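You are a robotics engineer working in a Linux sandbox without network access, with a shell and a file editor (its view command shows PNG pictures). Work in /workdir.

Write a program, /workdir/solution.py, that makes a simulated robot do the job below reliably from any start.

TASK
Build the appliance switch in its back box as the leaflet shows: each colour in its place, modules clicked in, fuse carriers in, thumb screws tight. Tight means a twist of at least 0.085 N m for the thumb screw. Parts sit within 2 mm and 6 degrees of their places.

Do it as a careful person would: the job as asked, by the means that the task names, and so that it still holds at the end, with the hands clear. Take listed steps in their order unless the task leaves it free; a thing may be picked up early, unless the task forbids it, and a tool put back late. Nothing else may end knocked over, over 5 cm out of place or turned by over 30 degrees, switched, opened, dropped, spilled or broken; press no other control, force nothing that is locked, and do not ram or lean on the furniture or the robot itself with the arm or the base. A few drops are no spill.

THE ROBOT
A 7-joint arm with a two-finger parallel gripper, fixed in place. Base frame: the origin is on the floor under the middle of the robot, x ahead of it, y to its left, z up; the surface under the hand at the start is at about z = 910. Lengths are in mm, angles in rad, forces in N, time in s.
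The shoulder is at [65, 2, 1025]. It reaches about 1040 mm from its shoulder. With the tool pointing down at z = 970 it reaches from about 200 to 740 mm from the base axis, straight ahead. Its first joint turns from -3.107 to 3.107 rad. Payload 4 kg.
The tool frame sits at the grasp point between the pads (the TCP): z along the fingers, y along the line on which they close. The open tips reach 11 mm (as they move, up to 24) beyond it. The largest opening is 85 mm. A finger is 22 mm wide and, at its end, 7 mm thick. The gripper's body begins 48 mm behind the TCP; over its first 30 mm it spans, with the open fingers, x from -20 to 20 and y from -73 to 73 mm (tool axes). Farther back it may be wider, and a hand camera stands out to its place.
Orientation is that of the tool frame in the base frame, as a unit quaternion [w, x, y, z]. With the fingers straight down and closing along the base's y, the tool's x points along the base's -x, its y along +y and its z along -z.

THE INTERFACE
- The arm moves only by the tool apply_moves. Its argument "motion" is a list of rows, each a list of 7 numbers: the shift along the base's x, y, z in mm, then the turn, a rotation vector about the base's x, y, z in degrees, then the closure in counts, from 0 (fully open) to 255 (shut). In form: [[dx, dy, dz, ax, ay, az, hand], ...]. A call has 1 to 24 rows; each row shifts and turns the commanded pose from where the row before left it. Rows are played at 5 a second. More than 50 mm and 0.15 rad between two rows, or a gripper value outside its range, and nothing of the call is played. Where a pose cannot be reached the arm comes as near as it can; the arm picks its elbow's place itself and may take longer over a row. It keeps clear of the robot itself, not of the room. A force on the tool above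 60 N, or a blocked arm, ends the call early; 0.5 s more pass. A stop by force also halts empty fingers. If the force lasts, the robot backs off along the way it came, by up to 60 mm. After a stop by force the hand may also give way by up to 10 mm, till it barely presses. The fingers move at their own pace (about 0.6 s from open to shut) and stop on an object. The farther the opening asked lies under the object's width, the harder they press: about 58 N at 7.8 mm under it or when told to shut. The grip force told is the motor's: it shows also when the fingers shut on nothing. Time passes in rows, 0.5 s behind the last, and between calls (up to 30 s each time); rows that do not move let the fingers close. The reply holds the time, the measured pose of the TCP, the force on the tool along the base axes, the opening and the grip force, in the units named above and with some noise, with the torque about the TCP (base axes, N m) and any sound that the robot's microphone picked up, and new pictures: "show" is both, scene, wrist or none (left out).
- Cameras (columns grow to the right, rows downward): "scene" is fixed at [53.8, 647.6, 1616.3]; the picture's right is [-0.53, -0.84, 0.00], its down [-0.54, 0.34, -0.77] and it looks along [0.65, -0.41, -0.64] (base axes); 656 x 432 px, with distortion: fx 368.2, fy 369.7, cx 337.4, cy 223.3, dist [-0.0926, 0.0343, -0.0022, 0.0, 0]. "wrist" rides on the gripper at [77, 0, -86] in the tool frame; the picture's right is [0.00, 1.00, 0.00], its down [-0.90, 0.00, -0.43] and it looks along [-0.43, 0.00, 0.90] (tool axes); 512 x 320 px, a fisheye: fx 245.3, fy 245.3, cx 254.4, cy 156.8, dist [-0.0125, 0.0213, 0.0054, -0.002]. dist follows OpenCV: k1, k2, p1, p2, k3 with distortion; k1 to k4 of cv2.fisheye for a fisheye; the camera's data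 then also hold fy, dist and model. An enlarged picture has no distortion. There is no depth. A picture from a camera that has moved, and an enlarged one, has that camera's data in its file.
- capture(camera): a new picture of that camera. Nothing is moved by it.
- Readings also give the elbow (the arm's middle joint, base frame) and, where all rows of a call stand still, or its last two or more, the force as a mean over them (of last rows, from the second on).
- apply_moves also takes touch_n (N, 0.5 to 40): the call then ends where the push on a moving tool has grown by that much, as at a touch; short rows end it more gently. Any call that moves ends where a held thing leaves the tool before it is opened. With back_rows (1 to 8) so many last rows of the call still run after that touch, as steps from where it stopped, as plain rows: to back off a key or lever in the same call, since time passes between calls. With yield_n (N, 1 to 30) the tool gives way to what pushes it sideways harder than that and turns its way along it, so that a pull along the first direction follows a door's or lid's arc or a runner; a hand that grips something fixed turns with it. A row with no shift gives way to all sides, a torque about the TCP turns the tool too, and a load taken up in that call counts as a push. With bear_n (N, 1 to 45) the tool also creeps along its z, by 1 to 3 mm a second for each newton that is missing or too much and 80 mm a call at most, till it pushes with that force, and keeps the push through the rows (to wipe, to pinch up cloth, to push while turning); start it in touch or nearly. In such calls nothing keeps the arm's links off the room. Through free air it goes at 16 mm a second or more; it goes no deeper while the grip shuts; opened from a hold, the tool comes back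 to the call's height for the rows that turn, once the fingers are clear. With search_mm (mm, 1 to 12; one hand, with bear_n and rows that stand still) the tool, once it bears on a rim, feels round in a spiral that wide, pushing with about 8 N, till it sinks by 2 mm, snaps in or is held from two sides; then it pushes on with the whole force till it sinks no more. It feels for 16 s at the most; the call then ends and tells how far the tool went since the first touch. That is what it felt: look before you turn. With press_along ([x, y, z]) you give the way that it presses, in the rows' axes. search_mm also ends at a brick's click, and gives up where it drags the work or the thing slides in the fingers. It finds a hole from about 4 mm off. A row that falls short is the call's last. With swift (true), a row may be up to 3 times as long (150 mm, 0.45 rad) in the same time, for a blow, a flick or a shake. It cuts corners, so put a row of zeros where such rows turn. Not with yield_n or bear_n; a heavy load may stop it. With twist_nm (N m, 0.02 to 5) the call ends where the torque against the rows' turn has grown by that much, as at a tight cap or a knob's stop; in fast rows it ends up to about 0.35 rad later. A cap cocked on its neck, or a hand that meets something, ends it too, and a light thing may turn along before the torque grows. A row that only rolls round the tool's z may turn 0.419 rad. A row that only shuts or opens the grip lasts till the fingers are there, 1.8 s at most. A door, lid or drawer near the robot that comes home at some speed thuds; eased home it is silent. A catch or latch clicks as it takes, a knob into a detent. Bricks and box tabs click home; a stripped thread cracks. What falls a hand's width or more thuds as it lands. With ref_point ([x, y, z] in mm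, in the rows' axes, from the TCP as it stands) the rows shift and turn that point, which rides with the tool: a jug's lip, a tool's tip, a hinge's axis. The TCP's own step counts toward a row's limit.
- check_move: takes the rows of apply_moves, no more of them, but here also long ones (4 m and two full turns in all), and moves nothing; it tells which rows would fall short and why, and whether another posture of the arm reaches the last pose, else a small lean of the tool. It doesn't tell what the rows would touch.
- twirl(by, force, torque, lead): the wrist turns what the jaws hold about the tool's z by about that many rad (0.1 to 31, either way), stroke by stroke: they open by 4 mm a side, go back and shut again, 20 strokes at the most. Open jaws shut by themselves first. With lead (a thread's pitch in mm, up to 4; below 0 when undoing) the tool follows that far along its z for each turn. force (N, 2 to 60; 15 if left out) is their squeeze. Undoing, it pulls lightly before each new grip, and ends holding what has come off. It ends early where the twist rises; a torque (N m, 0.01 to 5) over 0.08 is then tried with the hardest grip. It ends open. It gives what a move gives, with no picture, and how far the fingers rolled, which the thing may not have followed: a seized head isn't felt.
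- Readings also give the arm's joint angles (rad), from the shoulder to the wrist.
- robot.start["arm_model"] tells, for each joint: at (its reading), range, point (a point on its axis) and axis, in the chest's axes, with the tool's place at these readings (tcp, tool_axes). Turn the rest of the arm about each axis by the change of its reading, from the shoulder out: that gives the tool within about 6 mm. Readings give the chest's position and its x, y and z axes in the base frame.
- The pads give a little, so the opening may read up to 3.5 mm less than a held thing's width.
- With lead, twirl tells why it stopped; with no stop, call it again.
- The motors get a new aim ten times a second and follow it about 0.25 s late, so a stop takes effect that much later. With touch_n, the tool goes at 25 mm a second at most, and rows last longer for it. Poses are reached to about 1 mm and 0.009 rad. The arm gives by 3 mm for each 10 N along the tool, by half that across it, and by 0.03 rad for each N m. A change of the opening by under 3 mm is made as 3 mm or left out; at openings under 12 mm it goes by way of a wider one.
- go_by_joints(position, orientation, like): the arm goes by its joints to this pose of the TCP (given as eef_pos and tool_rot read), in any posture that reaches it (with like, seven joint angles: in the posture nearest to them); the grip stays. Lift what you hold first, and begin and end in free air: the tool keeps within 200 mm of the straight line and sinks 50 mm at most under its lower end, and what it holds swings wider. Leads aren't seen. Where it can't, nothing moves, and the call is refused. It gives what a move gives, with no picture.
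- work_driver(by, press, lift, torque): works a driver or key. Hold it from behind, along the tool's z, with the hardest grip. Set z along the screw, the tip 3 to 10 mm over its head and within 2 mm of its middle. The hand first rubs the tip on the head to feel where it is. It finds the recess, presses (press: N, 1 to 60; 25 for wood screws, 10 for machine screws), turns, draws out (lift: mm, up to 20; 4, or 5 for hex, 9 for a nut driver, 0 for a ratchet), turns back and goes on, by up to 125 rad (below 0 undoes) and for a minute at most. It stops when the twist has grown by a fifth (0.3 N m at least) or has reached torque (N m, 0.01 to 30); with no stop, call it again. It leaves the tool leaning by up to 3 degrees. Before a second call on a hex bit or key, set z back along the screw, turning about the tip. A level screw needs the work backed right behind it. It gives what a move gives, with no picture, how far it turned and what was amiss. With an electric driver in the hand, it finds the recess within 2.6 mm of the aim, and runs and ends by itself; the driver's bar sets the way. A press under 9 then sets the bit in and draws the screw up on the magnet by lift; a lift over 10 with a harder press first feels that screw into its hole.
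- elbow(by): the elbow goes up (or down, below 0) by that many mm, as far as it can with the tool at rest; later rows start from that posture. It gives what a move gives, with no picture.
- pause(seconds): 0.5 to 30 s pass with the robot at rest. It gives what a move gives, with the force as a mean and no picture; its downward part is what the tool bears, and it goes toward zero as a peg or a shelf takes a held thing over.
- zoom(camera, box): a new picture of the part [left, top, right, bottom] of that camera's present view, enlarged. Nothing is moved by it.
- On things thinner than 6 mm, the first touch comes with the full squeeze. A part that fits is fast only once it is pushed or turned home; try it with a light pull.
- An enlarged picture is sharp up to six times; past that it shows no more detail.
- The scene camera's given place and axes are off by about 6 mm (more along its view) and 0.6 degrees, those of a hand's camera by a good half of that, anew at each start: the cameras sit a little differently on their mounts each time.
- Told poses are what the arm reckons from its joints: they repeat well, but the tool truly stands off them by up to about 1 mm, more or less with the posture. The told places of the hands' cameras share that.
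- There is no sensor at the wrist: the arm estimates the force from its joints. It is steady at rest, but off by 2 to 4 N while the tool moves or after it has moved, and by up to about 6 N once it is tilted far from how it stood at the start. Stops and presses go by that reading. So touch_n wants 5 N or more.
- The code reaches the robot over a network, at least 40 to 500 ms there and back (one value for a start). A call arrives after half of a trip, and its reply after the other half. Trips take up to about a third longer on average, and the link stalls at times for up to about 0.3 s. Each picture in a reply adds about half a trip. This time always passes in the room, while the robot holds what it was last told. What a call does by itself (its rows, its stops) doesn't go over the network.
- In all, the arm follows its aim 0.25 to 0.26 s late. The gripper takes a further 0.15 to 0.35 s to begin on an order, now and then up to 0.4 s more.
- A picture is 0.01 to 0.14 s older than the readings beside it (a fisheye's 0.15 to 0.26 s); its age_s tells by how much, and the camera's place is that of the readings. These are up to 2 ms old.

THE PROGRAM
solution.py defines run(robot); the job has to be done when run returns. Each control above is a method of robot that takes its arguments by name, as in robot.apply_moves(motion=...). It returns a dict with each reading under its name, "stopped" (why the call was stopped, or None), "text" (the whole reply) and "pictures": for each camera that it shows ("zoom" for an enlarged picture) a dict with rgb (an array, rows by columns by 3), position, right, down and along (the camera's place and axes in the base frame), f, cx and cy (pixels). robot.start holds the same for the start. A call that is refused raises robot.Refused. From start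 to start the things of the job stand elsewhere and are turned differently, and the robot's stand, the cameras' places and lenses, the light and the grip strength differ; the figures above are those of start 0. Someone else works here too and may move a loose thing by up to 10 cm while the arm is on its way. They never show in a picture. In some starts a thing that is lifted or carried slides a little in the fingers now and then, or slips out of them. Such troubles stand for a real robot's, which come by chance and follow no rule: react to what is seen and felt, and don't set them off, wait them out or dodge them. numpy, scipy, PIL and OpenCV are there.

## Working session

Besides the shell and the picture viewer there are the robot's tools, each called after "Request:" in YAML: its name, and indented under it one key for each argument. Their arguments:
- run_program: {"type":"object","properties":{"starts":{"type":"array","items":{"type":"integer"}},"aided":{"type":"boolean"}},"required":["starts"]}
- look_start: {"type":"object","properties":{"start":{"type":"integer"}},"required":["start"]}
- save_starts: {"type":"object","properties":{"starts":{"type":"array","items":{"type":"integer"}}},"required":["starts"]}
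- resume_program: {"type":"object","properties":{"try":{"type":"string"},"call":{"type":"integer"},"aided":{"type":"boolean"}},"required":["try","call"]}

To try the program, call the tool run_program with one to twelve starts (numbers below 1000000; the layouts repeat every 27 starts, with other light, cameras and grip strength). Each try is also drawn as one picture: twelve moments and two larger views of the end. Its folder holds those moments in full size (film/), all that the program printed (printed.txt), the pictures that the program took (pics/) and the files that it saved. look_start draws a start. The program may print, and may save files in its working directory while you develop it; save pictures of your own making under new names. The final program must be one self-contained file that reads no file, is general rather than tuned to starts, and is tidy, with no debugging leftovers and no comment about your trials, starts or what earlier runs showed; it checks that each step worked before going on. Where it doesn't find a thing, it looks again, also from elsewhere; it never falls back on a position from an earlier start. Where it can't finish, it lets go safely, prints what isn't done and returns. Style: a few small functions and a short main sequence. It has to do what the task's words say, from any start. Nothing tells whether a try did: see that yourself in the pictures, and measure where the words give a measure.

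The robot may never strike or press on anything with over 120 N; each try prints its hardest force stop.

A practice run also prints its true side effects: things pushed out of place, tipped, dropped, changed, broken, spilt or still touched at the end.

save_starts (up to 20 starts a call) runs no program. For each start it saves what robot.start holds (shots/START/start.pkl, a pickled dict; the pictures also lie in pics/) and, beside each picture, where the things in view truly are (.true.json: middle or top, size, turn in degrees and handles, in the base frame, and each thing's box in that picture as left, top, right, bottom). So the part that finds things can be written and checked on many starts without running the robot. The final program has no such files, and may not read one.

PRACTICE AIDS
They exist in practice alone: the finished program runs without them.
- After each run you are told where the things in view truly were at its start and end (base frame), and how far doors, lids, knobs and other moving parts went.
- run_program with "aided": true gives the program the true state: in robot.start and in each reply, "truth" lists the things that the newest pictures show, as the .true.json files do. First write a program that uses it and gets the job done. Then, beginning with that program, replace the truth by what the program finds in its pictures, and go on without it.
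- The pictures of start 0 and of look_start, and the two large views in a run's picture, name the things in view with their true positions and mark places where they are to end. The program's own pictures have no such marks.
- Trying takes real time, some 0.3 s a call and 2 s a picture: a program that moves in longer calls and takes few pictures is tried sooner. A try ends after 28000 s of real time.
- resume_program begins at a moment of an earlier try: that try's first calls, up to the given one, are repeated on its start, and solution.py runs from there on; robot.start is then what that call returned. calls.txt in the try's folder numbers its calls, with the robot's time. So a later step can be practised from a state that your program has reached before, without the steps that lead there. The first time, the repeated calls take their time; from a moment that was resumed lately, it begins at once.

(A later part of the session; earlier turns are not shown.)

```bash
cd /workdir && ls && wc -l src/* && cat src/a_geom.py src/b_shapes.py
```

```text
build.py
dev.py
dims.py
exp1.py
kin.py
lib0.py
lib1.py
log.txt
m1.pkl
m1.py
m2.pkl
m2.py
m3.pkl
m3.py
m4.py
meas.py
old
oracle.py
p1.py
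p2.py
pics
runs
sheet.py
shots
shw.py
solution.py
src
start0
v
vis.py
  130 src/a_geom.py
  105 src/b_shapes.py
  186 src/c_vision.py
  149 src/d_arm.py
  103 src/e_kinds.py
  100 src/f_room.py
  148 src/g_sight.py
   91 src/h_plan.py
  237 src/i_work.py
   53 src/j_main.py
   37 src/z_dev.py
 1339 total
"""Builds the appliance switch in its back box, guided by the wrist camera.

Lengths are in mm, turns in degrees, joint angles in rad. A pose is a 4 x 4 matrix, and so is a
cuboid: it maps the cube from -1 to 1. The bench frame lies on the work top under the middle of
the back box, with x to the right and y to the back as seen from the FRONT label.
"""
from contextlib import suppress
from dataclasses import dataclass
from functools import lru_cache, reduce
from itertools import product

import cv2
import numpy as np
from numpy.linalg import inv, norm
from scipy.optimize import least_squares
from scipy.sparse import csgraph, csr_matrix
from scipy.spatial.transform import Rotation

X, Y, Z = np.eye(3)
SAME = np.eye(4)
NOTHING = np.zeros((0, 4, 4))


class Trouble(Exception):
    """A step did not work as planned."""


# ---------------------------------------------------------------- geometry

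def pose(rotation, position=(0, 0, 0)):
    T = np.eye(4)
    T[:3, :3], T[:3, 3] = rotation, position
    return T


def shift(*by):
    return pose(np.eye(3), np.ravel(by))


def turn(axis, degrees=1.0):
    return pose(cv2.Rodrigues(np.radians(np.asarray(axis, float) * degrees))[0])


def twist(x):
    """The pose of a shift x[:3] and a rotation vector x[3:]."""
    return pose(turn(x[3:])[:3, :3], x[:3])


def untwist(T):
    return np.r_[T[:3, 3], Rotation.from_matrix(T[:3, :3]).as_rotvec(degrees=True)]


def apart(A, B):
    """The distance and the angle between two poses."""
    d = untwist(inv(A) @ B)
    return norm(d[:3]), norm(d[3:])


def carry(T, points):
    return np.asarray(points, float) @ T[:3, :3].T + T[:3, 3]


def unit(v):
    return v / (norm(v, axis=-1, keepdims=True) + 1e-12)


def aimed(position, z, y):
    return pose(np.array([np.cross(y, z), y, z]).T, position)


def heading(v):
    return np.degrees(np.arctan2(v[1], v[0]))


def raised(T, by):
    return shift(0, 0, by) @ T


def backed(T, by):
    return T @ shift(0, 0, -by)


def between(A, B, share):
    return A @ twist(share * untwist(inv(A) @ B))


def line(start, goal, step=45):
    distance, angle = apart(start, goal)
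    n = int(max(distance / step, angle / 8)) + 1
    return [between(start, goal, k / n) for k in range(1, n + 1)]


def cuboid(*spans):
    low, high = np.sort(np.array(spans, float)).T
    return pose(np.diag(high - low) / 2, (high + low) / 2)


def grown(cuboids, by):
    return np.dstack([cuboids[..., :3] + by * unit(cuboids[..., :3].swapaxes(1, 2)).swapaxes(1, 2), cuboids[..., 3:]])


def lowest(cuboids):
    return (cuboids[..., 2, 3] - abs(cuboids[..., 2, :3]).sum(-1)).min(-1)


def gap(A, B, enough=30):
    """The least distance between two sets of cuboids, by their separating axes."""
    reach = abs(A[:, None, :3, :3]).sum(-1) + abs(B[:, :3, :3]).sum(-1)
    i, j = np.nonzero((abs(A[:, None, :3, 3] - B[:, :3, 3]) - reach).max(-1) < enough)
    if not len(i):
        return enough
    a, b = A[i, :3, :3].swapaxes(1, 2), B[j, :3, :3].swapaxes(1, 2)
    axes = unit(np.hstack([a, b, np.cross(a[:, :, None], b[:, None]).reshape(-1, 9, 3)]))
    spans = abs(axes @ np.dstack([(A[i] - B[j])[:, :3, 3:], A[i, :3, :3], B[j, :3, :3]]))
    return min(enough, (spans[..., 0] - spans[..., 1:].sum(-1)).max(1).min())


def hidden(cuboids, eye, points):
    """Which points lie behind one of the cuboids as seen from eye."""
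    rays = points.reshape(-1, 3) - eye
    behind, low, high = np.zeros(len(rays), bool), np.minimum(rays.min(0), 0), np.maximum(rays.max(0), 0)
    for C in cuboids:
        if (abs(C[:3, 3] - eye - (low + high) / 2) < abs(C[:3, :3]).sum(1) + (high - low) / 2).all():
            U = inv(C)
            slope, start = U[:3, :3] @ rays.T + 1e-12, carry(U, eye)[:, None]
            middle, half = -start / slope, 1 / abs(slope)
            behind |= (middle - half).max(0).clip(0) < (middle + half).min(0).clip(None, 1)
    return behind.reshape(points.shape[:-1])


# ---------------------------------------------------------------- shapes

NONE, ANY, DARK, LIGHT, METAL, ORANGE, RED, YELLOW, GREEN, BLUE, TAPE = range(-2, 9)


class Solid:
    """A convex prism or frustum between two rings of corners."""

    def __init__(self, low, high, paint):
        n, corners = len(low), np.vstack([low, high])
        i, j = np.arange(n), np.roll(np.arange(n), -1)
        self.paint, self.cuboid = paint, cuboid(*zip(corners.min(0), corners.max(0)))
        self.normals = unit(np.vstack([np.cross(low[j] - low, high - low), -Z, Z]))
        self.offsets = (self.normals * np.vstack([low, low[0], high[0]])).sum(1)
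        self.edges = corners[np.c_[np.r_[i, i + n, j], np.r_[j, j + n, j + n]]]
        self.faces = np.c_[np.r_[i, i, i], np.r_[[n] * n, [n + 1] * n, j]]
        self.sharp = self.normals[self.faces].prod(1).sum(1) < 0.8

    def depth(self, eye, rays):
        """At which multiple of each ray it enters the solid."""
        slope = self.normals @ rays.T + 1e-9
        t = (self.offsets - 0.02 - self.normals @ eye)[:, None] / slope
        enter, leave = np.where(slope < 0, t, 0).max(0), np.where(slope > 0, t, np.inf).min(0)
        return np.where(enter < leave, enter, np.inf)


class Shape:
    def __init__(self, *solids):
        self.solids, self.cuboids = solids, np.array([s.cuboid for s in solids])
        corners = np.vstack([s.edges[:, 0] for s in solids])
        self.middle, self.radius = (corners.min(0) + corners.max(0)) / 2, norm(np.ptp(corners, axis=0)) / 2
        self.corners, self.paints = corners, sorted({s.paint for s in solids} - {ANY})

    def cast(self, eye, rays):
        """The paint that each ray meets, and how deep it lies."""
        depths, paints = np.array([s.depth(eye, rays) for s in self.solids]), np.array([s.paint for s in self.solids])
        return np.where(np.isfinite(depths).any(0), paints[depths.argmin(0)], NONE), depths.min(0)

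    def outline(self, eye):
        """Points on the edges that are seen from eye, and the edges' directions."""
        edges = []
        for s in self.solids:
            facing = (s.normals @ eye > s.offsets)[s.faces].sum(1)
            edges += list(s.edges[(facing == 1) | (facing == 2) & s.sharp])
        start, span = np.array(edges)[:, 0], np.diff(edges, axis=1)[:, 0]
        counts = (norm(span, axis=1) / (0.8 + self.radius / 40)).round().astype(int)
        k, t = np.repeat(np.arange(len(edges)), counts), np.hstack([(np.arange(n) + 0.5) / n for n in counts if n])
        rays, directions = start[k] + t[:, None] * span[k] - eye, unit(span[k])
        aside, seen = 0.5 * unit(np.cross(rays, directions)), self.cast(eye, rays)[1] > 1
        (left, near), (right, far) = (self.cast(eye, rays + side * aside) for side in (-1, 1))
        real = (left != right) | (abs(np.minimum(near + far, 9) - 2) * norm(rays, axis=1) > 0.25)
        return eye + rays[seen & real], directions[seen & real]


def block(x, y, z, paint, at=(0, 0), taper=0):
    ring = np.array([[-1, -1], [1, -1], [1, 1], [-1, 1]]) / 2
    sizes = np.array([x, y]) - 2 * np.array([[max(-taper, 0)], [max(taper, 0)]])
    return Solid(*(np.c_[ring * size + at, [height] * 4] for size, height in zip(sizes, z)), paint)


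def rod(diameters, z):
    ring = np.array([turn(Z, angle)[:2, 0] for angle in range(0, 360, 30)]) * 0.505
    return Solid(*(np.c_[ring * d, [height] * 12] for d, height in zip(diameters, z)), METAL)


def ladder(length, width, window, z, paint, y=0):
    """A slab with a row of four windows."""
    rail, end, inner = (width - window[1]) / 2, (length - 84 - window[0]) / 2, (z[0] + 0.05, z[1] - 0.05)
    return ([block(length, rail, z, paint, (0, y + s * (width - rail) / 2)) for s in (-1, 1)]
            + [block(28 - window[0], window[1] + 1, inner, paint, (x, y)) for x in (-28, 0, 28)]
            + [block(end, window[1] + 1, inner, paint, (s * (length - end) / 2, y)) for s in (-1, 1)])


def collar(outer, inner, z, paint, at=(0, 0)):
    """A block with an upright hole through it."""
    x, y = np.subtract(outer, inner) / 2
    return ([block(x, outer[1], z, paint, (at[0] + s * (outer[0] - x) / 2, at[1])) for s in (-1, 1)]
            + [block(inner[0] + 0.5, y, (z[0], z[1] - 0.05), paint, (at[0], at[1] + s * (outer[1] - y) / 2))
               for s in (-1, 1)])


SCREW_X, ROW_Y, COLUMNS_X = 60.3, 31, (-42, -14, 14, 42)
MODULE_BASE = (block(22, 36, (-22, -20), DARK, taper=-2), block(22, 36, (-20, 0), DARK), block(26, 42, (0, 2), DARK))
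SWITCH = Shape(*MODULE_BASE, block(21, 32, (2, 12.5), LIGHT), block(21, 32, (12.5, 14), LIGHT, taper=1.5),
               block(16, 25, (14, 17.5), ANY))
FUSE = Shape(*MODULE_BASE, *collar((21, 32), (13, 25), (2, 14), LIGHT))
FRAME = Shape(*ladder(130.4, 52.6, (23, 37), (0, 8), DARK))
CARRIER = Shape(block(12, 24, (0, 23), ORANGE), block(12, 24, (23, 24), ORANGE, taper=1),
                *(block(12.2, 4.4, (0.1, 5), YELLOW, (0, y)) for y in (-8, 8)))
SCREW = Shape(rod((2, 3.5), (0, 1.2)), rod((3.5, 3.5), (1.2, 15)), rod((8, 8), (15, 23)), rod((14, 14), (23, 35)))
PLATE = Shape(*(s for y in (-ROW_Y, ROW_Y) for s in ladder(146, 35, (22.6, 33.6), (0, 8), LIGHT, y)[2:]),
              *(block(146, 25.2, (0, 8), LIGHT, (0, y)) for y in (-60.4, 60.4)),
              block(2 * SCREW_X - 5, 28.4, (0, 8), LIGHT),
              *(block(10.2, 28.4, (0, 8), LIGHT, (x, 0)) for x in (-67.9, 67.9)),
              *(block(6, 11.7, (0, 7.95), LIGHT, (x * SCREW_X, y)) for x in (-1, 1) for y in (-8.35, 8.35)))
BOX = Shape(*collar((137.2, 131.5), (132, 126), (18, 49.1), METAL), block(132, 126, (18, 20.7), METAL),
            *(block(10.2, 126, (20.7, 41.5), METAL, (x * 60.9, 0)) for x in (-1, 1)),
            *(block(10.2, 5, (41.5, 48.7), METAL, (x * 60.9, y)) for x in (-1, 1) for y in (-60.5, 60.5)),
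            *(s for x in (-1, 1) for s in collar((10.2, 8), (5, 5), (41.5, 49.1), METAL, (x * 60.9, 0))))
PLATE_STAND = shift(285.5, -35.5, 22)
BENCH = Shape(*(block(20, 35, (0, 18), TAPE, (x, y)) for x in (-97, 97) for y in (-60, 60)),
              block(137, 132, (20, 50), METAL),
              *(block(146, 26, (22, 30), LIGHT, PLATE_STAND[:2, 3] + (0, y)) for y in (-60, 0, 60)),
              *(block(19, 96, (22, 30), LIGHT, PLATE_STAND[:2, 3] + (x, 0)) for x in (-63, 63)))
LEAFLET, LEAFLET_FOOT = (Shape(block(430, 6, (0, height), LIGHT, (0, 3))) for height in (305, 60))
```

```bash
cd /workdir && cat src/c_vision.py src/d_arm.py
```

```text
# ---------------------------------------------------------------- vision

WOOD = np.array([1.215, 1, 0.77])
COLOURS = (21, 10, 0.46), (0, 12, 0.3), (50, 13, 0.42), (135, 40, 0.17), (233, 15, 0.25), (208, 10, 0.35)
SHIFTS = np.linspace(-1, 1, 41)


def ramp(value, zero, one):
    return np.clip((value - zero) / (one - zero), 0, 1)


def blur(image, sigma):
    return cv2.GaussianBlur(image, (0, 0), sigma)


def camera_pose(picture):
    axes = np.array([picture["right"], picture["down"], picture["along"]]).T
    return pose(Rotation.from_matrix(axes).as_matrix(), picture["position"])


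def wood_colour(rgb):
    hue, saturation, _ = cv2.split(cv2.cvtColor(rgb, cv2.COLOR_RGB2HSV))
    wood = (abs(hue - 31) < 10) & (abs(saturation - 0.37) < 0.14)
    return np.median(rgb[wood], 0) if wood.mean() > 0.05 else 0.48 * WOOD


def paint_maps(rgb):
    """For each pixel, how much it looks like each paint. Greyness and brightness count against the wood's."""
    hue, saturation, value = cv2.split(cv2.cvtColor(rgb, cv2.COLOR_RGB2HSV))
    value = value / wood_colour(rgb)[0]
    wood = np.float32((abs(hue - 30) < 12) & (saturation > 0.1) & (saturation < 0.55) & (value > 0.7))
    warmth = (cv2.blur(wood * saturation, (71, 71)) + 0.07) / (cv2.blur(wood, (71, 71)) + 0.2)
    warm = np.where(abs(hue - 220) < 60, 0.5, 1) * saturation / warmth
    grey = ramp(warm, 0.62, 0.38)
    colours = [ramp(abs((hue - middle + 180) % 360 - 180), width + 3, width - 3)
               * ramp(saturation * value / (value + 0.08), least, least + 0.1) for middle, width, least in COLOURS]
    return np.float32(np.dstack([np.maximum(grey * ramp(value, 1.0, 0.75), ramp(value, 0.33, 0.22)),
                                 grey * ramp(value, 0.55, 0.85), ramp(warm, 0.8, 0.55), *colours]))


def edge_field(image, faint):
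    """The edges of an image as unit vectors at twice their angle, so that both senses agree."""
    gx, gy = (np.atleast_3d(cv2.Sobel(image, -1, *order, scale=1 / 8)) for order in ((1, 0), (0, 1)))
    xx, yy, xy = (gx * gx).sum(-1), (gy * gy).sum(-1), (gx * gy).sum(-1)
    return np.dstack([xx - yy, 2 * xy]) / (xx + yy + faint ** 2)[..., None]


class View:
    """An enlarged picture, with its camera's pose and the cuboids of the hand that is in it."""

    def __init__(self, picture, T, hand, gains):
        self.T, self.hand = T, hand
        self.eye, self.f, self.centre = self.T[:3, 3], picture["f"], np.array([picture["cx"], picture["cy"]])
        self.rgb = blur(np.float32(picture["rgb"] * gains / 255), 0.8)
        self.paints, self.size = paint_maps(self.rgb), np.array(self.rgb.shape[1::-1])

    def project(self, points):
        v = (points - self.eye) @ self.T[:3, :3]
        return v[..., :2] / np.maximum(v[..., 2:], 1) * self.f + self.centre

    def sees(self, points, covers=NOTHING):
        inside = (abs(self.project(points) - self.size / 2) < self.size / 2 - 3).all(-1)
        return inside & ~hidden(np.vstack([self.hand, covers]), self.eye, points)

    def onto(self, points, height):
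        """Where the lines of sight through these points cross a level."""
        return self.eye + (points - self.eye) * (height - self.eye[2]) / (points[..., 2:] - self.eye[2])

    def sample(self, image, points):
        pixels = self.project(points).astype(np.float32)
        return np.dstack([cv2.remap(layer, pixels, None, cv2.INTER_LINEAR, borderMode=cv2.BORDER_REPLICATE)
                          for layer in cv2.split(image)])

    def mask(self, cuboids):
        """The pixels that the cuboids cover."""
        mask = np.zeros(self.rgb.shape[:2], np.float32)
        for C in cuboids:
            corners = self.project(carry(C, list(product((-1, 1), repeat=3)))).round().astype(np.int32)
            cv2.fillConvexPoly(mask, cv2.convexHull(corners), 1)
        return mask

    def fade(self, cuboids):
        """Takes an evenly grey thing out of the metal paint, all but the brighter things on it."""
        inside, tone = self.mask(cuboids) > 0, self.rgb[..., 2]
        if inside.any():
            self.paints[..., METAL] *= 1 - self.mask(grown(cuboids, 2)) * ramp(tone / np.median(tone[inside]), 1.35, 1.1)

    def ground(self, middle, cells, cell, covers=NOTHING):
        """A level grid of points, and at each the paints, whether it is seen, and the edge field."""
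        k = np.arange(-cells, cells + 1) * cell
        grid = middle + k[None, :, None] * X + k[:, None, None] * Y
        seen = self.sees(grid, covers).astype(np.float32)
        smooth = max(0.3, 0.45 * cell * self.f / norm(middle - self.eye))
        paints, tones = self.sample(blur(self.paints, smooth), grid), self.sample(blur(self.rgb, smooth), grid)
        edges = edge_field(np.sqrt(tones + 0.02), 0.03) * cv2.erode(seen, np.ones((3, 3)))[..., None]
        return grid, np.dstack([paints * seen[..., None], seen, edges])


def template(shape, T, view, grid):
    """Weights for the layers of View.ground that favour the shape at this pose, and their mass."""
    rays = (grid - view.eye).reshape(-1, 3) @ T[:3, :3]
    paint = shape.cast(carry(inv(T), view.eye), rays)[0].reshape(grid.shape[:2])
    masks = np.float32(np.dstack([paint == p for p in shape.paints]))
    ring = np.subtract(*(cv2.dilate(np.float32(paint != NONE), np.ones((n, n))) for n in (9, 3)))[..., None]
    edges = edge_field(masks, 0.2) * 1.2
    weights = np.dstack([2 * masks - ring * masks.sum((0, 1)) / ring.sum(), -masks.sum(-1), edges])
    return np.float32(weights), masks.sum(-1) + norm(edges, axis=-1)


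def search(view, shape, poses, radius, cell, covers=NOTHING):
    """Slides each pose of the shape over its level. Gives the best, and how well its seen part matches."""
    middles = [carry(T, shape.middle) for T in poses]
    middle, results = np.mean(middles, 0), []
    extent = max(abs(view.onto(carry(T, shape.corners), middle[2]) - middle).max() for T in poses)
    inner, slack = int(extent / cell) + 5, int(radius / cell) + 1
    grid, features = view.ground(middle, inner + slack, cell, covers)
    layers = cv2.split(features[..., shape.paints + [-3, -2, -1]])
    for T, own_middle in zip(poses, middles):
        weights, mass = template(shape, T, view, grid[slack:-slack, slack:-slack])
        scores = sum(cv2.matchTemplate(*pair, cv2.TM_CCORR) for pair in zip(layers, cv2.split(weights)))
        i, j = np.unravel_index(scores.argmax(), scores.shape)
        moved = view.onto(view.onto(own_middle, middle[2]) + grid[i + inner, j + inner] - middle, own_middle[2])
        seen = layers[-3][i:i + len(mass), j:j + len(mass)]
        results.append((scores[i, j], shift(moved - own_middle) @ T, scores[i, j] / ((mass * (0.1 + seen)).sum() + 1)))
    return max(results, key=lambda result: result[0])[1:]


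def edge_marks(view, shape, T, reach, covers):
    """The shape's visible edge points, the picture's direction across each (in mm a pixel), and for
    each of the SHIFTS across it the offset and the strength of the nearest edge of the picture."""
    points, directions = shape.outline(carry(inv(T), view.eye))
    seen = view.sees(carry(T, points), covers)
    points, directions = points[seen], directions[seen]
    if len(points) < 5:
        raise Trouble("it is out of sight")
    scale = view.f / ((carry(T, shape.middle) - view.eye) @ view.T[:3, 2])
    pixels = view.project(carry(T, points))
    along = unit(view.project(carry(T, points + 0.1 * directions)) - pixels)
    across, k = along[:, ::-1] * [-1, 1], np.arange(-int(reach * scale) - 4, int(reach * scale) + 5)
    probes = pixels[:, None, None] + k[:, None, None] * across[:, None, None] + np.arange(-3, 4, 1.5)[:, None] * along[:, None, None]
    profiles = cv2.remap(view.rgb, probes.reshape(len(points), -1, 2).astype(np.float32), None, cv2.INTER_LINEAR,
                         borderMode=cv2.BORDER_REPLICATE).reshape(len(points), len(k), 5, 3).mean(2)
    slopes = norm(profiles[:, 2:] - profiles[:, :-2], axis=2) / 2
    before, here, after = slopes[:, :-2], slopes[:, 1:-1], slopes[:, 2:]
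    contrast = here / np.sqrt(profiles[:, 2:-2].mean(2) + 0.05)
    peak = (here >= before) & (here > after) & (contrast > 0.012)
    offsets = (k[2:-2] + np.clip((before - after) / (2 * (before - 2 * here + after) - 1e-9), -0.5, 0.5)) / scale
    strengths = peak * ramp(contrast, 0.008, 0.06) ** 0.5
    distances = abs(offsets[:, None] - reach * SHIFTS[:, None]) + 0.3 * (1 - strengths[:, None]) + 99 * ~peak[:, None]
    nearest = np.arange(len(points))[:, None], distances.argmin(2)
    return points, across / scale, offsets[nearest], strengths[nearest]


def fit(views, shape, place, sigma, covers):
    """Finds the x, of about the size sigma, for which the pose place(x) lays the shape's edges on
    the pictures' edges. Gives that pose and the share of the edges that the pictures bear out."""
    best, steps = np.zeros(len(sigma)), np.eye(len(sigma))
    for starts, reach in ((150, 2.5 * max(sigma[:3]) + 1), (20, 2), (1, 1)):
        marks = [edge_marks(view, shape, place(best * sigma), reach, covers) for view in views]
        _, across, offsets, strengths = map(np.vstack, zip(*marks))
        pixels = np.array([np.vstack([view.project(carry(T, mark[0])) for view, mark in zip(views, marks)])
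                           for T in (place(x * sigma) for x in (best, *(best + 0.01 * steps)))])
        J = ((pixels[1:] - pixels[0]) * across).sum(-1).T * 100
        x = best + np.random.default_rng(0).normal(size=(starts, len(sigma))) * np.sqrt(np.c_[:starts] / 150)
        for tolerance in np.geomspace(0.3 * reach + 0.4, 0.25 + 0.8 * norm(across[0]), 8):
            moved = (x - best) @ J.T
            nearest = np.arange(len(J)), np.searchsorted(SHIFTS[:-1] * reach, moved)
            miss = offsets[nearest] - moved
            weights = strengths[nearest] / (1 + (miss / tolerance) ** 2) ** 2
            weighted = 3 * weights[:, None] * J.T
            x += np.linalg.solve(weighted @ J + steps, weighted @ miss[..., None] - x[..., None])[..., 0]
        winner = (weights.sum(1) - (x ** 2).sum(1)).argmax()
        best = x[winner]
    return place(best * sigma), weights[winner].mean()


def refine(views, shape, T, sigma, covers=NOTHING, axes=SAME):
    """The pose fitted to the pictures, free by sigma along and about the axes, and its support."""
    pivot = pose(axes[:3, :3], carry(T, shape.middle))
    rest = inv(pivot) @ T
    return fit(views, shape, lambda x: pivot @ twist(x) @ rest, np.array(sigma, float), covers)


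def likeliest(fits):
    """The first of some fits, unless a later one is clearly better borne out."""
    return reduce(lambda best, other: other if other[1] > best[1] + 0.05 else best, fits)
# ---------------------------------------------------------------- the arm

SHOULDER, UPPER_ARM, FOREARM, HAND = np.array([60, 0, 1025.]), 420.7, 314.3, 309.5
JOINT_LOW = np.array([-2.4, -0.65, -1, 0.3, -2.0, 0.35, -2.8])
JOINT_HIGH = np.array([2.4, 1.45, 1, 2.42, 2.0, 1.98, 2.8])


def joints_for(T):
    """Joint angles with the elbow upright, for one tool pose or a stack of them."""
    d = T[..., :3, 3] - HAND * T[..., :3, 2] - SHOULDER
    bend = np.arccos(np.clip(((d * d).sum(-1) - UPPER_ARM ** 2 - FOREARM ** 2) / (2 * UPPER_ARM * FOREARM), -1, 1))
    pan = np.arctan2(d[..., 1], d[..., 0])
    lean = np.arctan2(np.hypot(d[..., 0], d[..., 1]), d[..., 2]) - np.arctan2(
        FOREARM * np.sin(bend), UPPER_ARM + FOREARM * np.cos(bend))
    forearm = Rotation.from_euler("ZY", np.c_[pan.ravel(), np.ravel(lean + bend)]).inv().as_matrix()
    M = forearm.reshape(*pan.shape, 3, 3) @ (T[..., :3, :3] * [-1, -1, 1])
    return np.stack([pan, lean, 0 * pan, bend, -np.arctan2(M[..., 1, 2], M[..., 0, 2]),
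                     np.arccos(np.clip(M[..., 2, 2], -1, 1)), -np.arctan2(M[..., 2, 1], -M[..., 2, 0])], -1)


def elbow_for(q):
    return shift(SHOULDER) @ turn(Z, np.degrees(q[0])) @ turn(Y, np.degrees(q[1])) @ shift(UPPER_ARM * Z) @ turn(
        Y, np.degrees(q[3]))


def pose_for(q):
    roll, bend, spin = np.degrees(q[4:])
    return elbow_for(q) @ shift(FOREARM * Z) @ turn(Z, -roll) @ turn(Y, bend) @ turn(Z, 180 - spin) @ shift(HAND * Z)


def home(point):
    """The pose drawn in toward the robot from a point, with the camera on the far side."""
    return pose_for([np.radians(heading(point - SHOULDER)), -0.25, 0, 1.9, 0, 0.9, 0])


def leeway(T):
    """How far (rad) the arm stays inside its working range at these tool poses."""
    q = joints_for(T)
    return np.minimum(q - JOINT_LOW, JOINT_HIGH - q).min(-1)


def tip_reach(opening):
    """How far the finger tips stand beyond the TCP."""
    return min(24.0, np.sqrt(57.15 ** 2 - (opening / 2 - 4.9) ** 2) - 32.2)


@lru_cache(None)
def fingers(shut, wide):
    """The cuboids that the fingers sweep between two openings."""
    tip = tip_reach(shut)
    return np.array([cuboid((-x, x), (side * shut / 2, side * (wide / 2 + y)), (tip - 60, tip - back))
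                     for side in (-1, 1) for x, y, back in ((11, 7, 0), (11, 10, 8), (20, 14, 34), (13, 33, 41))])


PALM = np.array([cuboid((-20, 20), (-73, 73), (-112, -48)), cuboid((-42, 42), (-42, 42), (-150, -70)),
                 cuboid((-50, 50), (-50, 50), (-360, -135)), cuboid((30, 85), (-48, 48), (-187, -133)),
                 cuboid((20, 97), (-22, 22), (-135, -68))])


def body(T, load):
    """The cuboids of the forearm, the palm and the load (given in the tool frame) at a tool pose."""
    forearm = elbow_for(joints_for(T)) @ cuboid((-48, 48), (-58, 58), (-50, FOREARM + 15))
    return np.vstack([forearm[None], T @ PALM, T @ load])


def glide(start, goal):
    """Rows along a straight line, over which the wrist's joints turn evenly."""
    a, b = joints_for(start), joints_for(goal)
    distance, angle = apart(start, goal)
    n = int(max(distance / 47, angle / 8.2)) + 1
    while True:
        rows = [pose(pose_for(a + (b - a) * t)[:3, :3], start[:3, 3] + (goal - start)[:3, 3] * t)
                for t in np.linspace(0, 1, n + 1)]
        if max(apart(*pair)[1] for pair in zip(rows, rows[1:])) < 8.3:
            return rows[1:]
        n += 1 + n // 10


class Arm:
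    """The robot's controls in terms of poses. T is the measured pose of the tool, aim the commanded one."""

    def __init__(self, robot):
        self.robot = robot
        self.read(robot.start)
        self.asked, self.lens = min(self.opening, 85), robot.start["pictures"]["wrist"]
        self.camera, wood = inv(self.T) @ camera_pose(self.lens), wood_colour(np.float32(self.lens["rgb"] / 255))
        self.gains = WOOD * wood[1] / wood

    def read(self, reply):
        self.reply, self.opening = reply, reply["opening"]
        self.T = self.aim = pose(Rotation.from_quat(np.roll(reply["tool_rot"], -1)).as_matrix(), reply["eef_pos"])
        note(self)  # dev
        return reply["stopped"]

    def play(self, poses, **options):
        """Goes through the poses, one a row. Tells why it stopped early, if it did."""
        rows = [[*(T - last)[:3, 3], *untwist(T @ inv(last))[3:], round(255 - 3 * self.asked)]
                for last, T in zip([self.aim] + poses, poses)]
        for i in range(0, len(rows), 24):
            if self.read(self.robot.apply_moves(motion=np.array(rows[i:i + 24]).tolist(), **options)):
                return self.reply["stopped"]
        if "bear_n" not in options and max(apart(self.T, poses[-1])) < 2.5:
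            self.aim = between(poses[-1], self.T, 0.35)

    def move(self, poses):
        if self.play(poses):
            raise Trouble(f"the move was stopped: {self.reply['stopped']}")

    def slide(self, goal, step=20):
        self.move(line(self.aim, goal, step))

    def feel(self, goal, force=6):
        """Goes straight toward the goal until it touches something. Gives the way that is left."""
        self.play(line(self.aim, goal, 20), touch_n=force)
        return apart(self.T, goal)[0]

    def bear(self, force, rows, **options):
        """Pushes straight down. Tells whether something was heard to snap in."""
        self.play([self.aim] * rows, bear_n=force, press_along=[0, 0, -1], **options)
        return "snap" in self.reply["text"]

    def grip(self, opening):
        self.asked = min(max(opening, 0), 85)
        self.play([self.aim])

    def unwind(self):
        """Spins the hand to the middle of its range."""
        for _ in range(2):
            self.slide(self.aim @ turn(Z, np.degrees(self.reply["joint angles"][6]) * 0.9))

    def straighten(self):
        """Brings the elbow upright again where it has drifted aside. To be done in free air."""
        upright = joints_for(self.T)
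        if abs(self.reply["joint angles"] - upright).max() > 0.6:
            with suppress(self.robot.Refused):
                self.read(self.robot.go_by_joints(
                    position=self.reply["eef_pos"], orientation=self.reply["tool_rot"], like=upright.tolist()))

    def view(self, point, radius):
        """An enlarged wrist picture that shows a ball around the point."""
        v, size = carry(inv(self.T @ self.camera), point), np.array(self.lens["rgb"].shape[1::-1])
        middle = [self.lens["cx"], self.lens["cy"]] + self.lens["f"] * np.arctan2(norm(v[:2]), v[2]) * unit(v[:2])
        half = int(np.clip(self.lens["f"] * np.arctan2(radius, norm(v)), 44, size.min() / 2))
        middle = np.clip(middle, half, size - half).astype(int)
        picture = self.robot.zoom(camera="wrist", box=np.r_[middle - half, middle + half].tolist())["pictures"]["zoom"]
        hand = np.vstack([fingers(round(self.opening) - 1, round(self.opening) + 2), PALM[:2]])
        return View(picture, self.T @ self.camera, self.T @ hand, self.gains)
```

```bash
cd /workdir && cat src/e_kinds.py src/f_room.py
```

```text
# ---------------------------------------------------------------- the parts

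@dataclass(frozen=True, eq=False)
class Grasp:
    T: np.ndarray  # the tool's pose in the part's frame
    width: float
    cost: float


@dataclass(frozen=True, eq=False)
class Kind:
    name: str
    shape: Shape
    rests: tuple  # the ways in which it can lie, each with the period of its turn about the vertical
    steady: int  # how many of those it may be put down in
    grasps: list  # to move it about
    finals: list  # to put it into its seat
    host: Shape  # what it goes into
    entry: float  # how far above its seat it meets the host
    push: float = 0
    proud: float = 0  # how far above its seat it is let go
    period: int = 360  # the turn that leaves it the same in its seat


@dataclass(eq=False)
class Part:
    kind: Kind
    T: np.ndarray
    seated: bool = False
    sure: bool = False  # whether it has been seen from close by

    @property
    def middle(self):
        return carry(self.T, self.kind.shape.middle)

    @property
    def cuboids(self):
        return self.T @ self.kind.shape.cuboids


SLANTS = (-60, -45, -32, -18, 0, 18, 32, 45, 60)


def grasps(point, across, width, way=-Z, tilts=(0,), cost=0):
    """Grasps that close along across, and come in along way with the fingers' leading corners to the point."""
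    found = []
    for tilt, y in product(tilts, (across, -across)):
        z = carry(turn(across, tilt), way)
        side = z - (z @ way) * way
        found.append(Grasp(aimed(point + 11 * (side - norm(side) * way) - tip_reach(width) * z, z, y), width, cost))
    return found


def all_round(centre, across, width, reach, cost=0):
    return [grasp for way in (X, Y, Z, -X, -Y, -Z) if not way @ across
            for grasp in grasps(centre + reach * way, across, width, way, SLANTS, cost)]


def module(name, shape):
    top = shape.corners[:, 2].max()
    return Kind(name, shape, ((turn(Y, -84.3), 360), (SAME, 180), (turn(X, 81.5), 360), (turn(Y, 180), 180)), 2,
                all_round(Z, Y, 42, 8) + all_round(Z, X, 26, 8, 0.3) + all_round((top - 22) / 2 * Z, Z, top + 22, 7, 1.5)
                + grasps(Z + 7 * X, Y, 42, -X, SLANTS[3:6], 1.5),
                grasps(3 * Z, Y, 32), FRAME, entry=22, push=40)


MODULES, FUSES = module("module", FUSE), module("fuse module", FUSE)
SWITCHES = {paint: module(f"{name} switch", SWITCH)
            for paint, name in ((RED, "red"), (BLUE, "blue"), (GREEN, "green"), (YELLOW, "yellow"))}
FRAMES = Kind("grid frame", FRAME, ((SAME, 180),), 1,
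              [g for x, width in ((-14, 33), (0, 61), (14, 33)) for g in grasps(x * X + 1.5 * Z, X, width, -Z, SLANTS)]
              + [g for x in (-50, -25, 0, 25, 50) for g in grasps(x * X + 1.5 * Z, Y, 52.6, -Z, SLANTS, abs(x) / 50)],
              grasps(1.5 * Z, X, 61, -Z, SLANTS[3:6]), BOX, entry=7.6, push=10, period=180)
PLATE_GRASPS = [g for y in (-ROW_Y, ROW_Y) for g in grasps(np.array([14, y, 2.5]), X, 33.4)]
PLATES = Kind("face plate", PLATE, ((SAME, 180),), 1,
              [g for y in (-ROW_Y, ROW_Y) for g in grasps(np.array([14, y, 1.5]), X, 33.4, -Z, (-18, 18), 1)],
              PLATE_GRASPS, BOX, entry=17.5, proud=11.5)
SCREWS = Kind("thumb screw", SCREW, ((turn(X, 90), 360), (turn(X, 110), 360), (turn(X, 180), 1)), 1,
              [g for z, across, width, tilts, cost in ((29, X, 14, (-45, -22, 0, 22), 0), (20, X, 14, (0,), 1),
                                                       (38, X, 14, (0,), 1), (17.5, Z, 35, SLANTS, 1.5),
                                                       (2, X, 3.5, (-45, 0), 2))
               for g in grasps(z * Z - 5.4 * Y, across, width, -Y, tilts, cost)],
              grasps(29 * Z - 5.4 * Y, X, 14, -Y, (45, 60)), PLATE, entry=15, proud=5, period=20)
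CARRIERS = Kind("fuse carrier", CARRIER, ((SAME, 180), (turn(Y, 90), 90)), 2,
                all_round(12 * Z, Y, 24, 4) + all_round(12 * Z, X, 12, 4)
                + grasps(19.5 * Z, Y, 24, -Z, SLANTS[3:6], 1.5) + grasps(19.5 * Z, X, 12, -Z, SLANTS[3:6], 1.5),
                grasps(15 * Z, Y, 24) + grasps(15 * Z, X, 12), FUSE, entry=12, push=25, period=180)
BOXES = Kind("back box", BOX, (), 0, [], [], None, 0)

LEVEL = 49.5  # of the grid frames' top
STEPS = ([(FRAMES, shift(0, y, LEVEL - 8)) for y in (ROW_Y, -ROW_Y)]
         + [(SWITCHES[paint], shift(x, y, LEVEL))
            for paint, x, y in ((RED, -42, ROW_Y), (BLUE, 14, ROW_Y), (GREEN, -42, -ROW_Y), (YELLOW, 14, -ROW_Y))]
         + [(FUSES, shift(x, y, LEVEL)) for y in (ROW_Y, -ROW_Y) for x in (-14, 42)]
         + [(PLATES, shift(0, 0, LEVEL))]
         + [(SCREWS, shift(x, 0, LEVEL - 7)) for x in (-SCREW_X, SCREW_X)]
         + [(CARRIERS, shift(x, y, LEVEL + 2)) for y in (ROW_Y, -ROW_Y) for x in (-14, 42)])


def laid(shape, R, point):
    """The shape turned by R, with its middle over the point and its underside level with it."""
    T = R @ shift(-shape.middle)
    return shift(point - carry(T, shape.corners)[:, 2].min() * Z) @ T
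# ---------------------------------------------------------------- the room

TOP_HEIGHT = 910
TOP = cuboid((-2000, 2000), (-2000, 2000), (-200, -2))
ROOM = np.array([cuboid((-2000, 2000), (445, 900), (0, 900)), cuboid((-2000, 310), (128, 900), (498, 900)),
                 cuboid((-2000, 310), (95, 900), (525, 900))])
FIXTURES = np.array([cuboid((-96, 96), (-90, 90), (0, 18)), cuboid((232, 339), (-102, 31), (0, 22)),
                     cuboid((233, 317), (75, 106), (0, 22)), cuboid((-700, -428), (-3, 246), (0, 84)),
                     cuboid((-472, -438), (-112, -78), (0, 15)), cuboid((-700, -490), (-118, -65), (0, 100))])
LEAFLET_LEAN = turn(X, -29.5)
HOVER = 60  # how far back from a grasp the hand looks at it


def ways(start, goal, bench):
    """Ways between two tool poses, as rows: straight, over the things, along the front, and roundabout."""
    def over(T, height, forward=0):
        return shift(max(0, bench[2, 3] + height - T[2, 3]) * Z - forward * bench[:3, 1]) @ T

    ends, random = (start, goal), np.random.default_rng(0)
    detours = [(height, []) for height in (0, 100, 125, 80, 140, 160)]
    detours += [(low, [over(T, high, max(0, (inv(bench) @ T)[1, 3] - 20)) for T in ends])
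                for high, low in product((110, 140, 180), (110, 70, 0))]
    detours += [(random.uniform(60, 130), [shift(bench[:3, 0] * random.uniform(-80, 80)) @ over(
        T, random.uniform(100, 200), random.uniform(0, 150)) for T in ends]) for _ in range(25)]
    detours += [(height, [home(T[:3, 3]) for T in ends]) for height in (0, 110)]
    for height, vias in detours:
        corners = [start, over(start, height), *vias, over(goal, height), goal]
        legs = [glide(a, b) for a, b in zip(corners, corners[1:]) if max(apart(a, b)) > 0.01] or [[goal]]
        yield [T for leg in legs for T in leg + leg[-1:]]


class Cell:
    """The arm and what is known of the things around it. A held part's pose is kept in the tool frame."""

    def __init__(self, robot):
        self.arm, self.parts, self.held, self.grasp, self.bench = Arm(robot), [], None, None, SAME
        self.leaflet = shift(0, 205, 0) @ LEAFLET_LEAN @ cuboid((-400, 400), (0, 60), (0, 320))
        globals()['CELL'] = self  # dev

    @property
    def loose(self):
        return [part for part in self.parts if not part.seated]

    def things(self, *without):
        """The cuboids of all that stands on the work top."""
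        return np.vstack([self.bench @ FIXTURES, [self.bench @ self.leaflet],
                          *(part.cuboids for part in self.parts if part not in without)])

    def obstacles(self, *without):
        return np.vstack([[self.bench @ TOP], self.bench @ ROOM, self.things(*without)])

    def load(self):
        """The cuboids of the fingers and of what they hold, in the tool frame."""
        openings = sorted((round(self.arm.opening), round(self.arm.asked)))
        return np.vstack([fingers(*openings), self.held.cuboids if self.held else NOTHING])

    def route(self, goal):
        """Rows from the tool to the goal: the simplest way with ample room, else the roomiest; or None."""
        start, load, obstacles = self.arm.aim, self.load(), self.obstacles()
        ends, best = [(T, gap(body(T, load), obstacles)) for T in (start, goal)], (0.7, None)
        slack = min(0, *leeway(np.array([start, goal]))) - 0.04
        for rows in ways(start, goal, self.bench):
            if leeway(np.array(rows)).min() < slack:
                continue
            lack = 0
            for T in rows + [between(a, b, 0.5) for a, b in zip([start] + rows, rows)]:
                need = min(25, *(room + 0.2 * norm((T - end)[:3, 3]) for end, room in ends))
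                lack = max(lack, (need - 1 - gap(body(T, load), obstacles)) / max(need, 2))
                if lack >= best[0]:
                    break
            else:
                best = lack, rows + [goal]
                if lack < 0.3:
                    break
        return best[1]

    def travel(self, goal):
        rows = self.route(goal)
        if not rows:
            raise Trouble("there is no free way")
        self.arm.move(rows)

    def rise(self):
        """Lifts the tool clear of the things on the work top, as far as the cabinet above allows."""
        rows = line(self.arm.aim, raised(self.arm.aim, max(0, self.bench[2, 3] + 140 - self.arm.aim[2, 3])), 15)
        self.arm.play([T for T in rows if gap(body(T, NOTHING), self.bench @ ROOM) > 8] or [self.arm.aim])

    def look(self, point, distance, radius, lean=(30, 0, 0)):
        """A view of the point. The tool leans outward, leans sideways and is spun about as given."""
        load, obstacles, options = self.load(), self.obstacles(), []
        radial = turn(Z, heading(point - SHOULDER))
        for *angles, share in product(range(0, 61, 15), range(-30, 31, 15), range(-120, 121, 30), (1, 0.8)):
            R = radial @ turn(Y, -angles[0]) @ turn(X, 180 + angles[1]) @ turn(Z, angles[2]) @ self.arm.camera
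            T = pose(R[:3, :3], point - distance * share * R[:3, 2]) @ inv(self.arm.camera)
            options.append((norm(np.subtract(angles, lean) / (15, 15, 30)) + 8 * (1 - share), T))
        for _, T in sorted(options, key=lambda option: option[0]):
            if leeway(T) > 0.1 and gap(body(T, load), obstacles) > 20 and self.route(T):
                self.travel(T)
                return self.arm.view(point, radius)
        raise Trouble("there is no place to look from")
```

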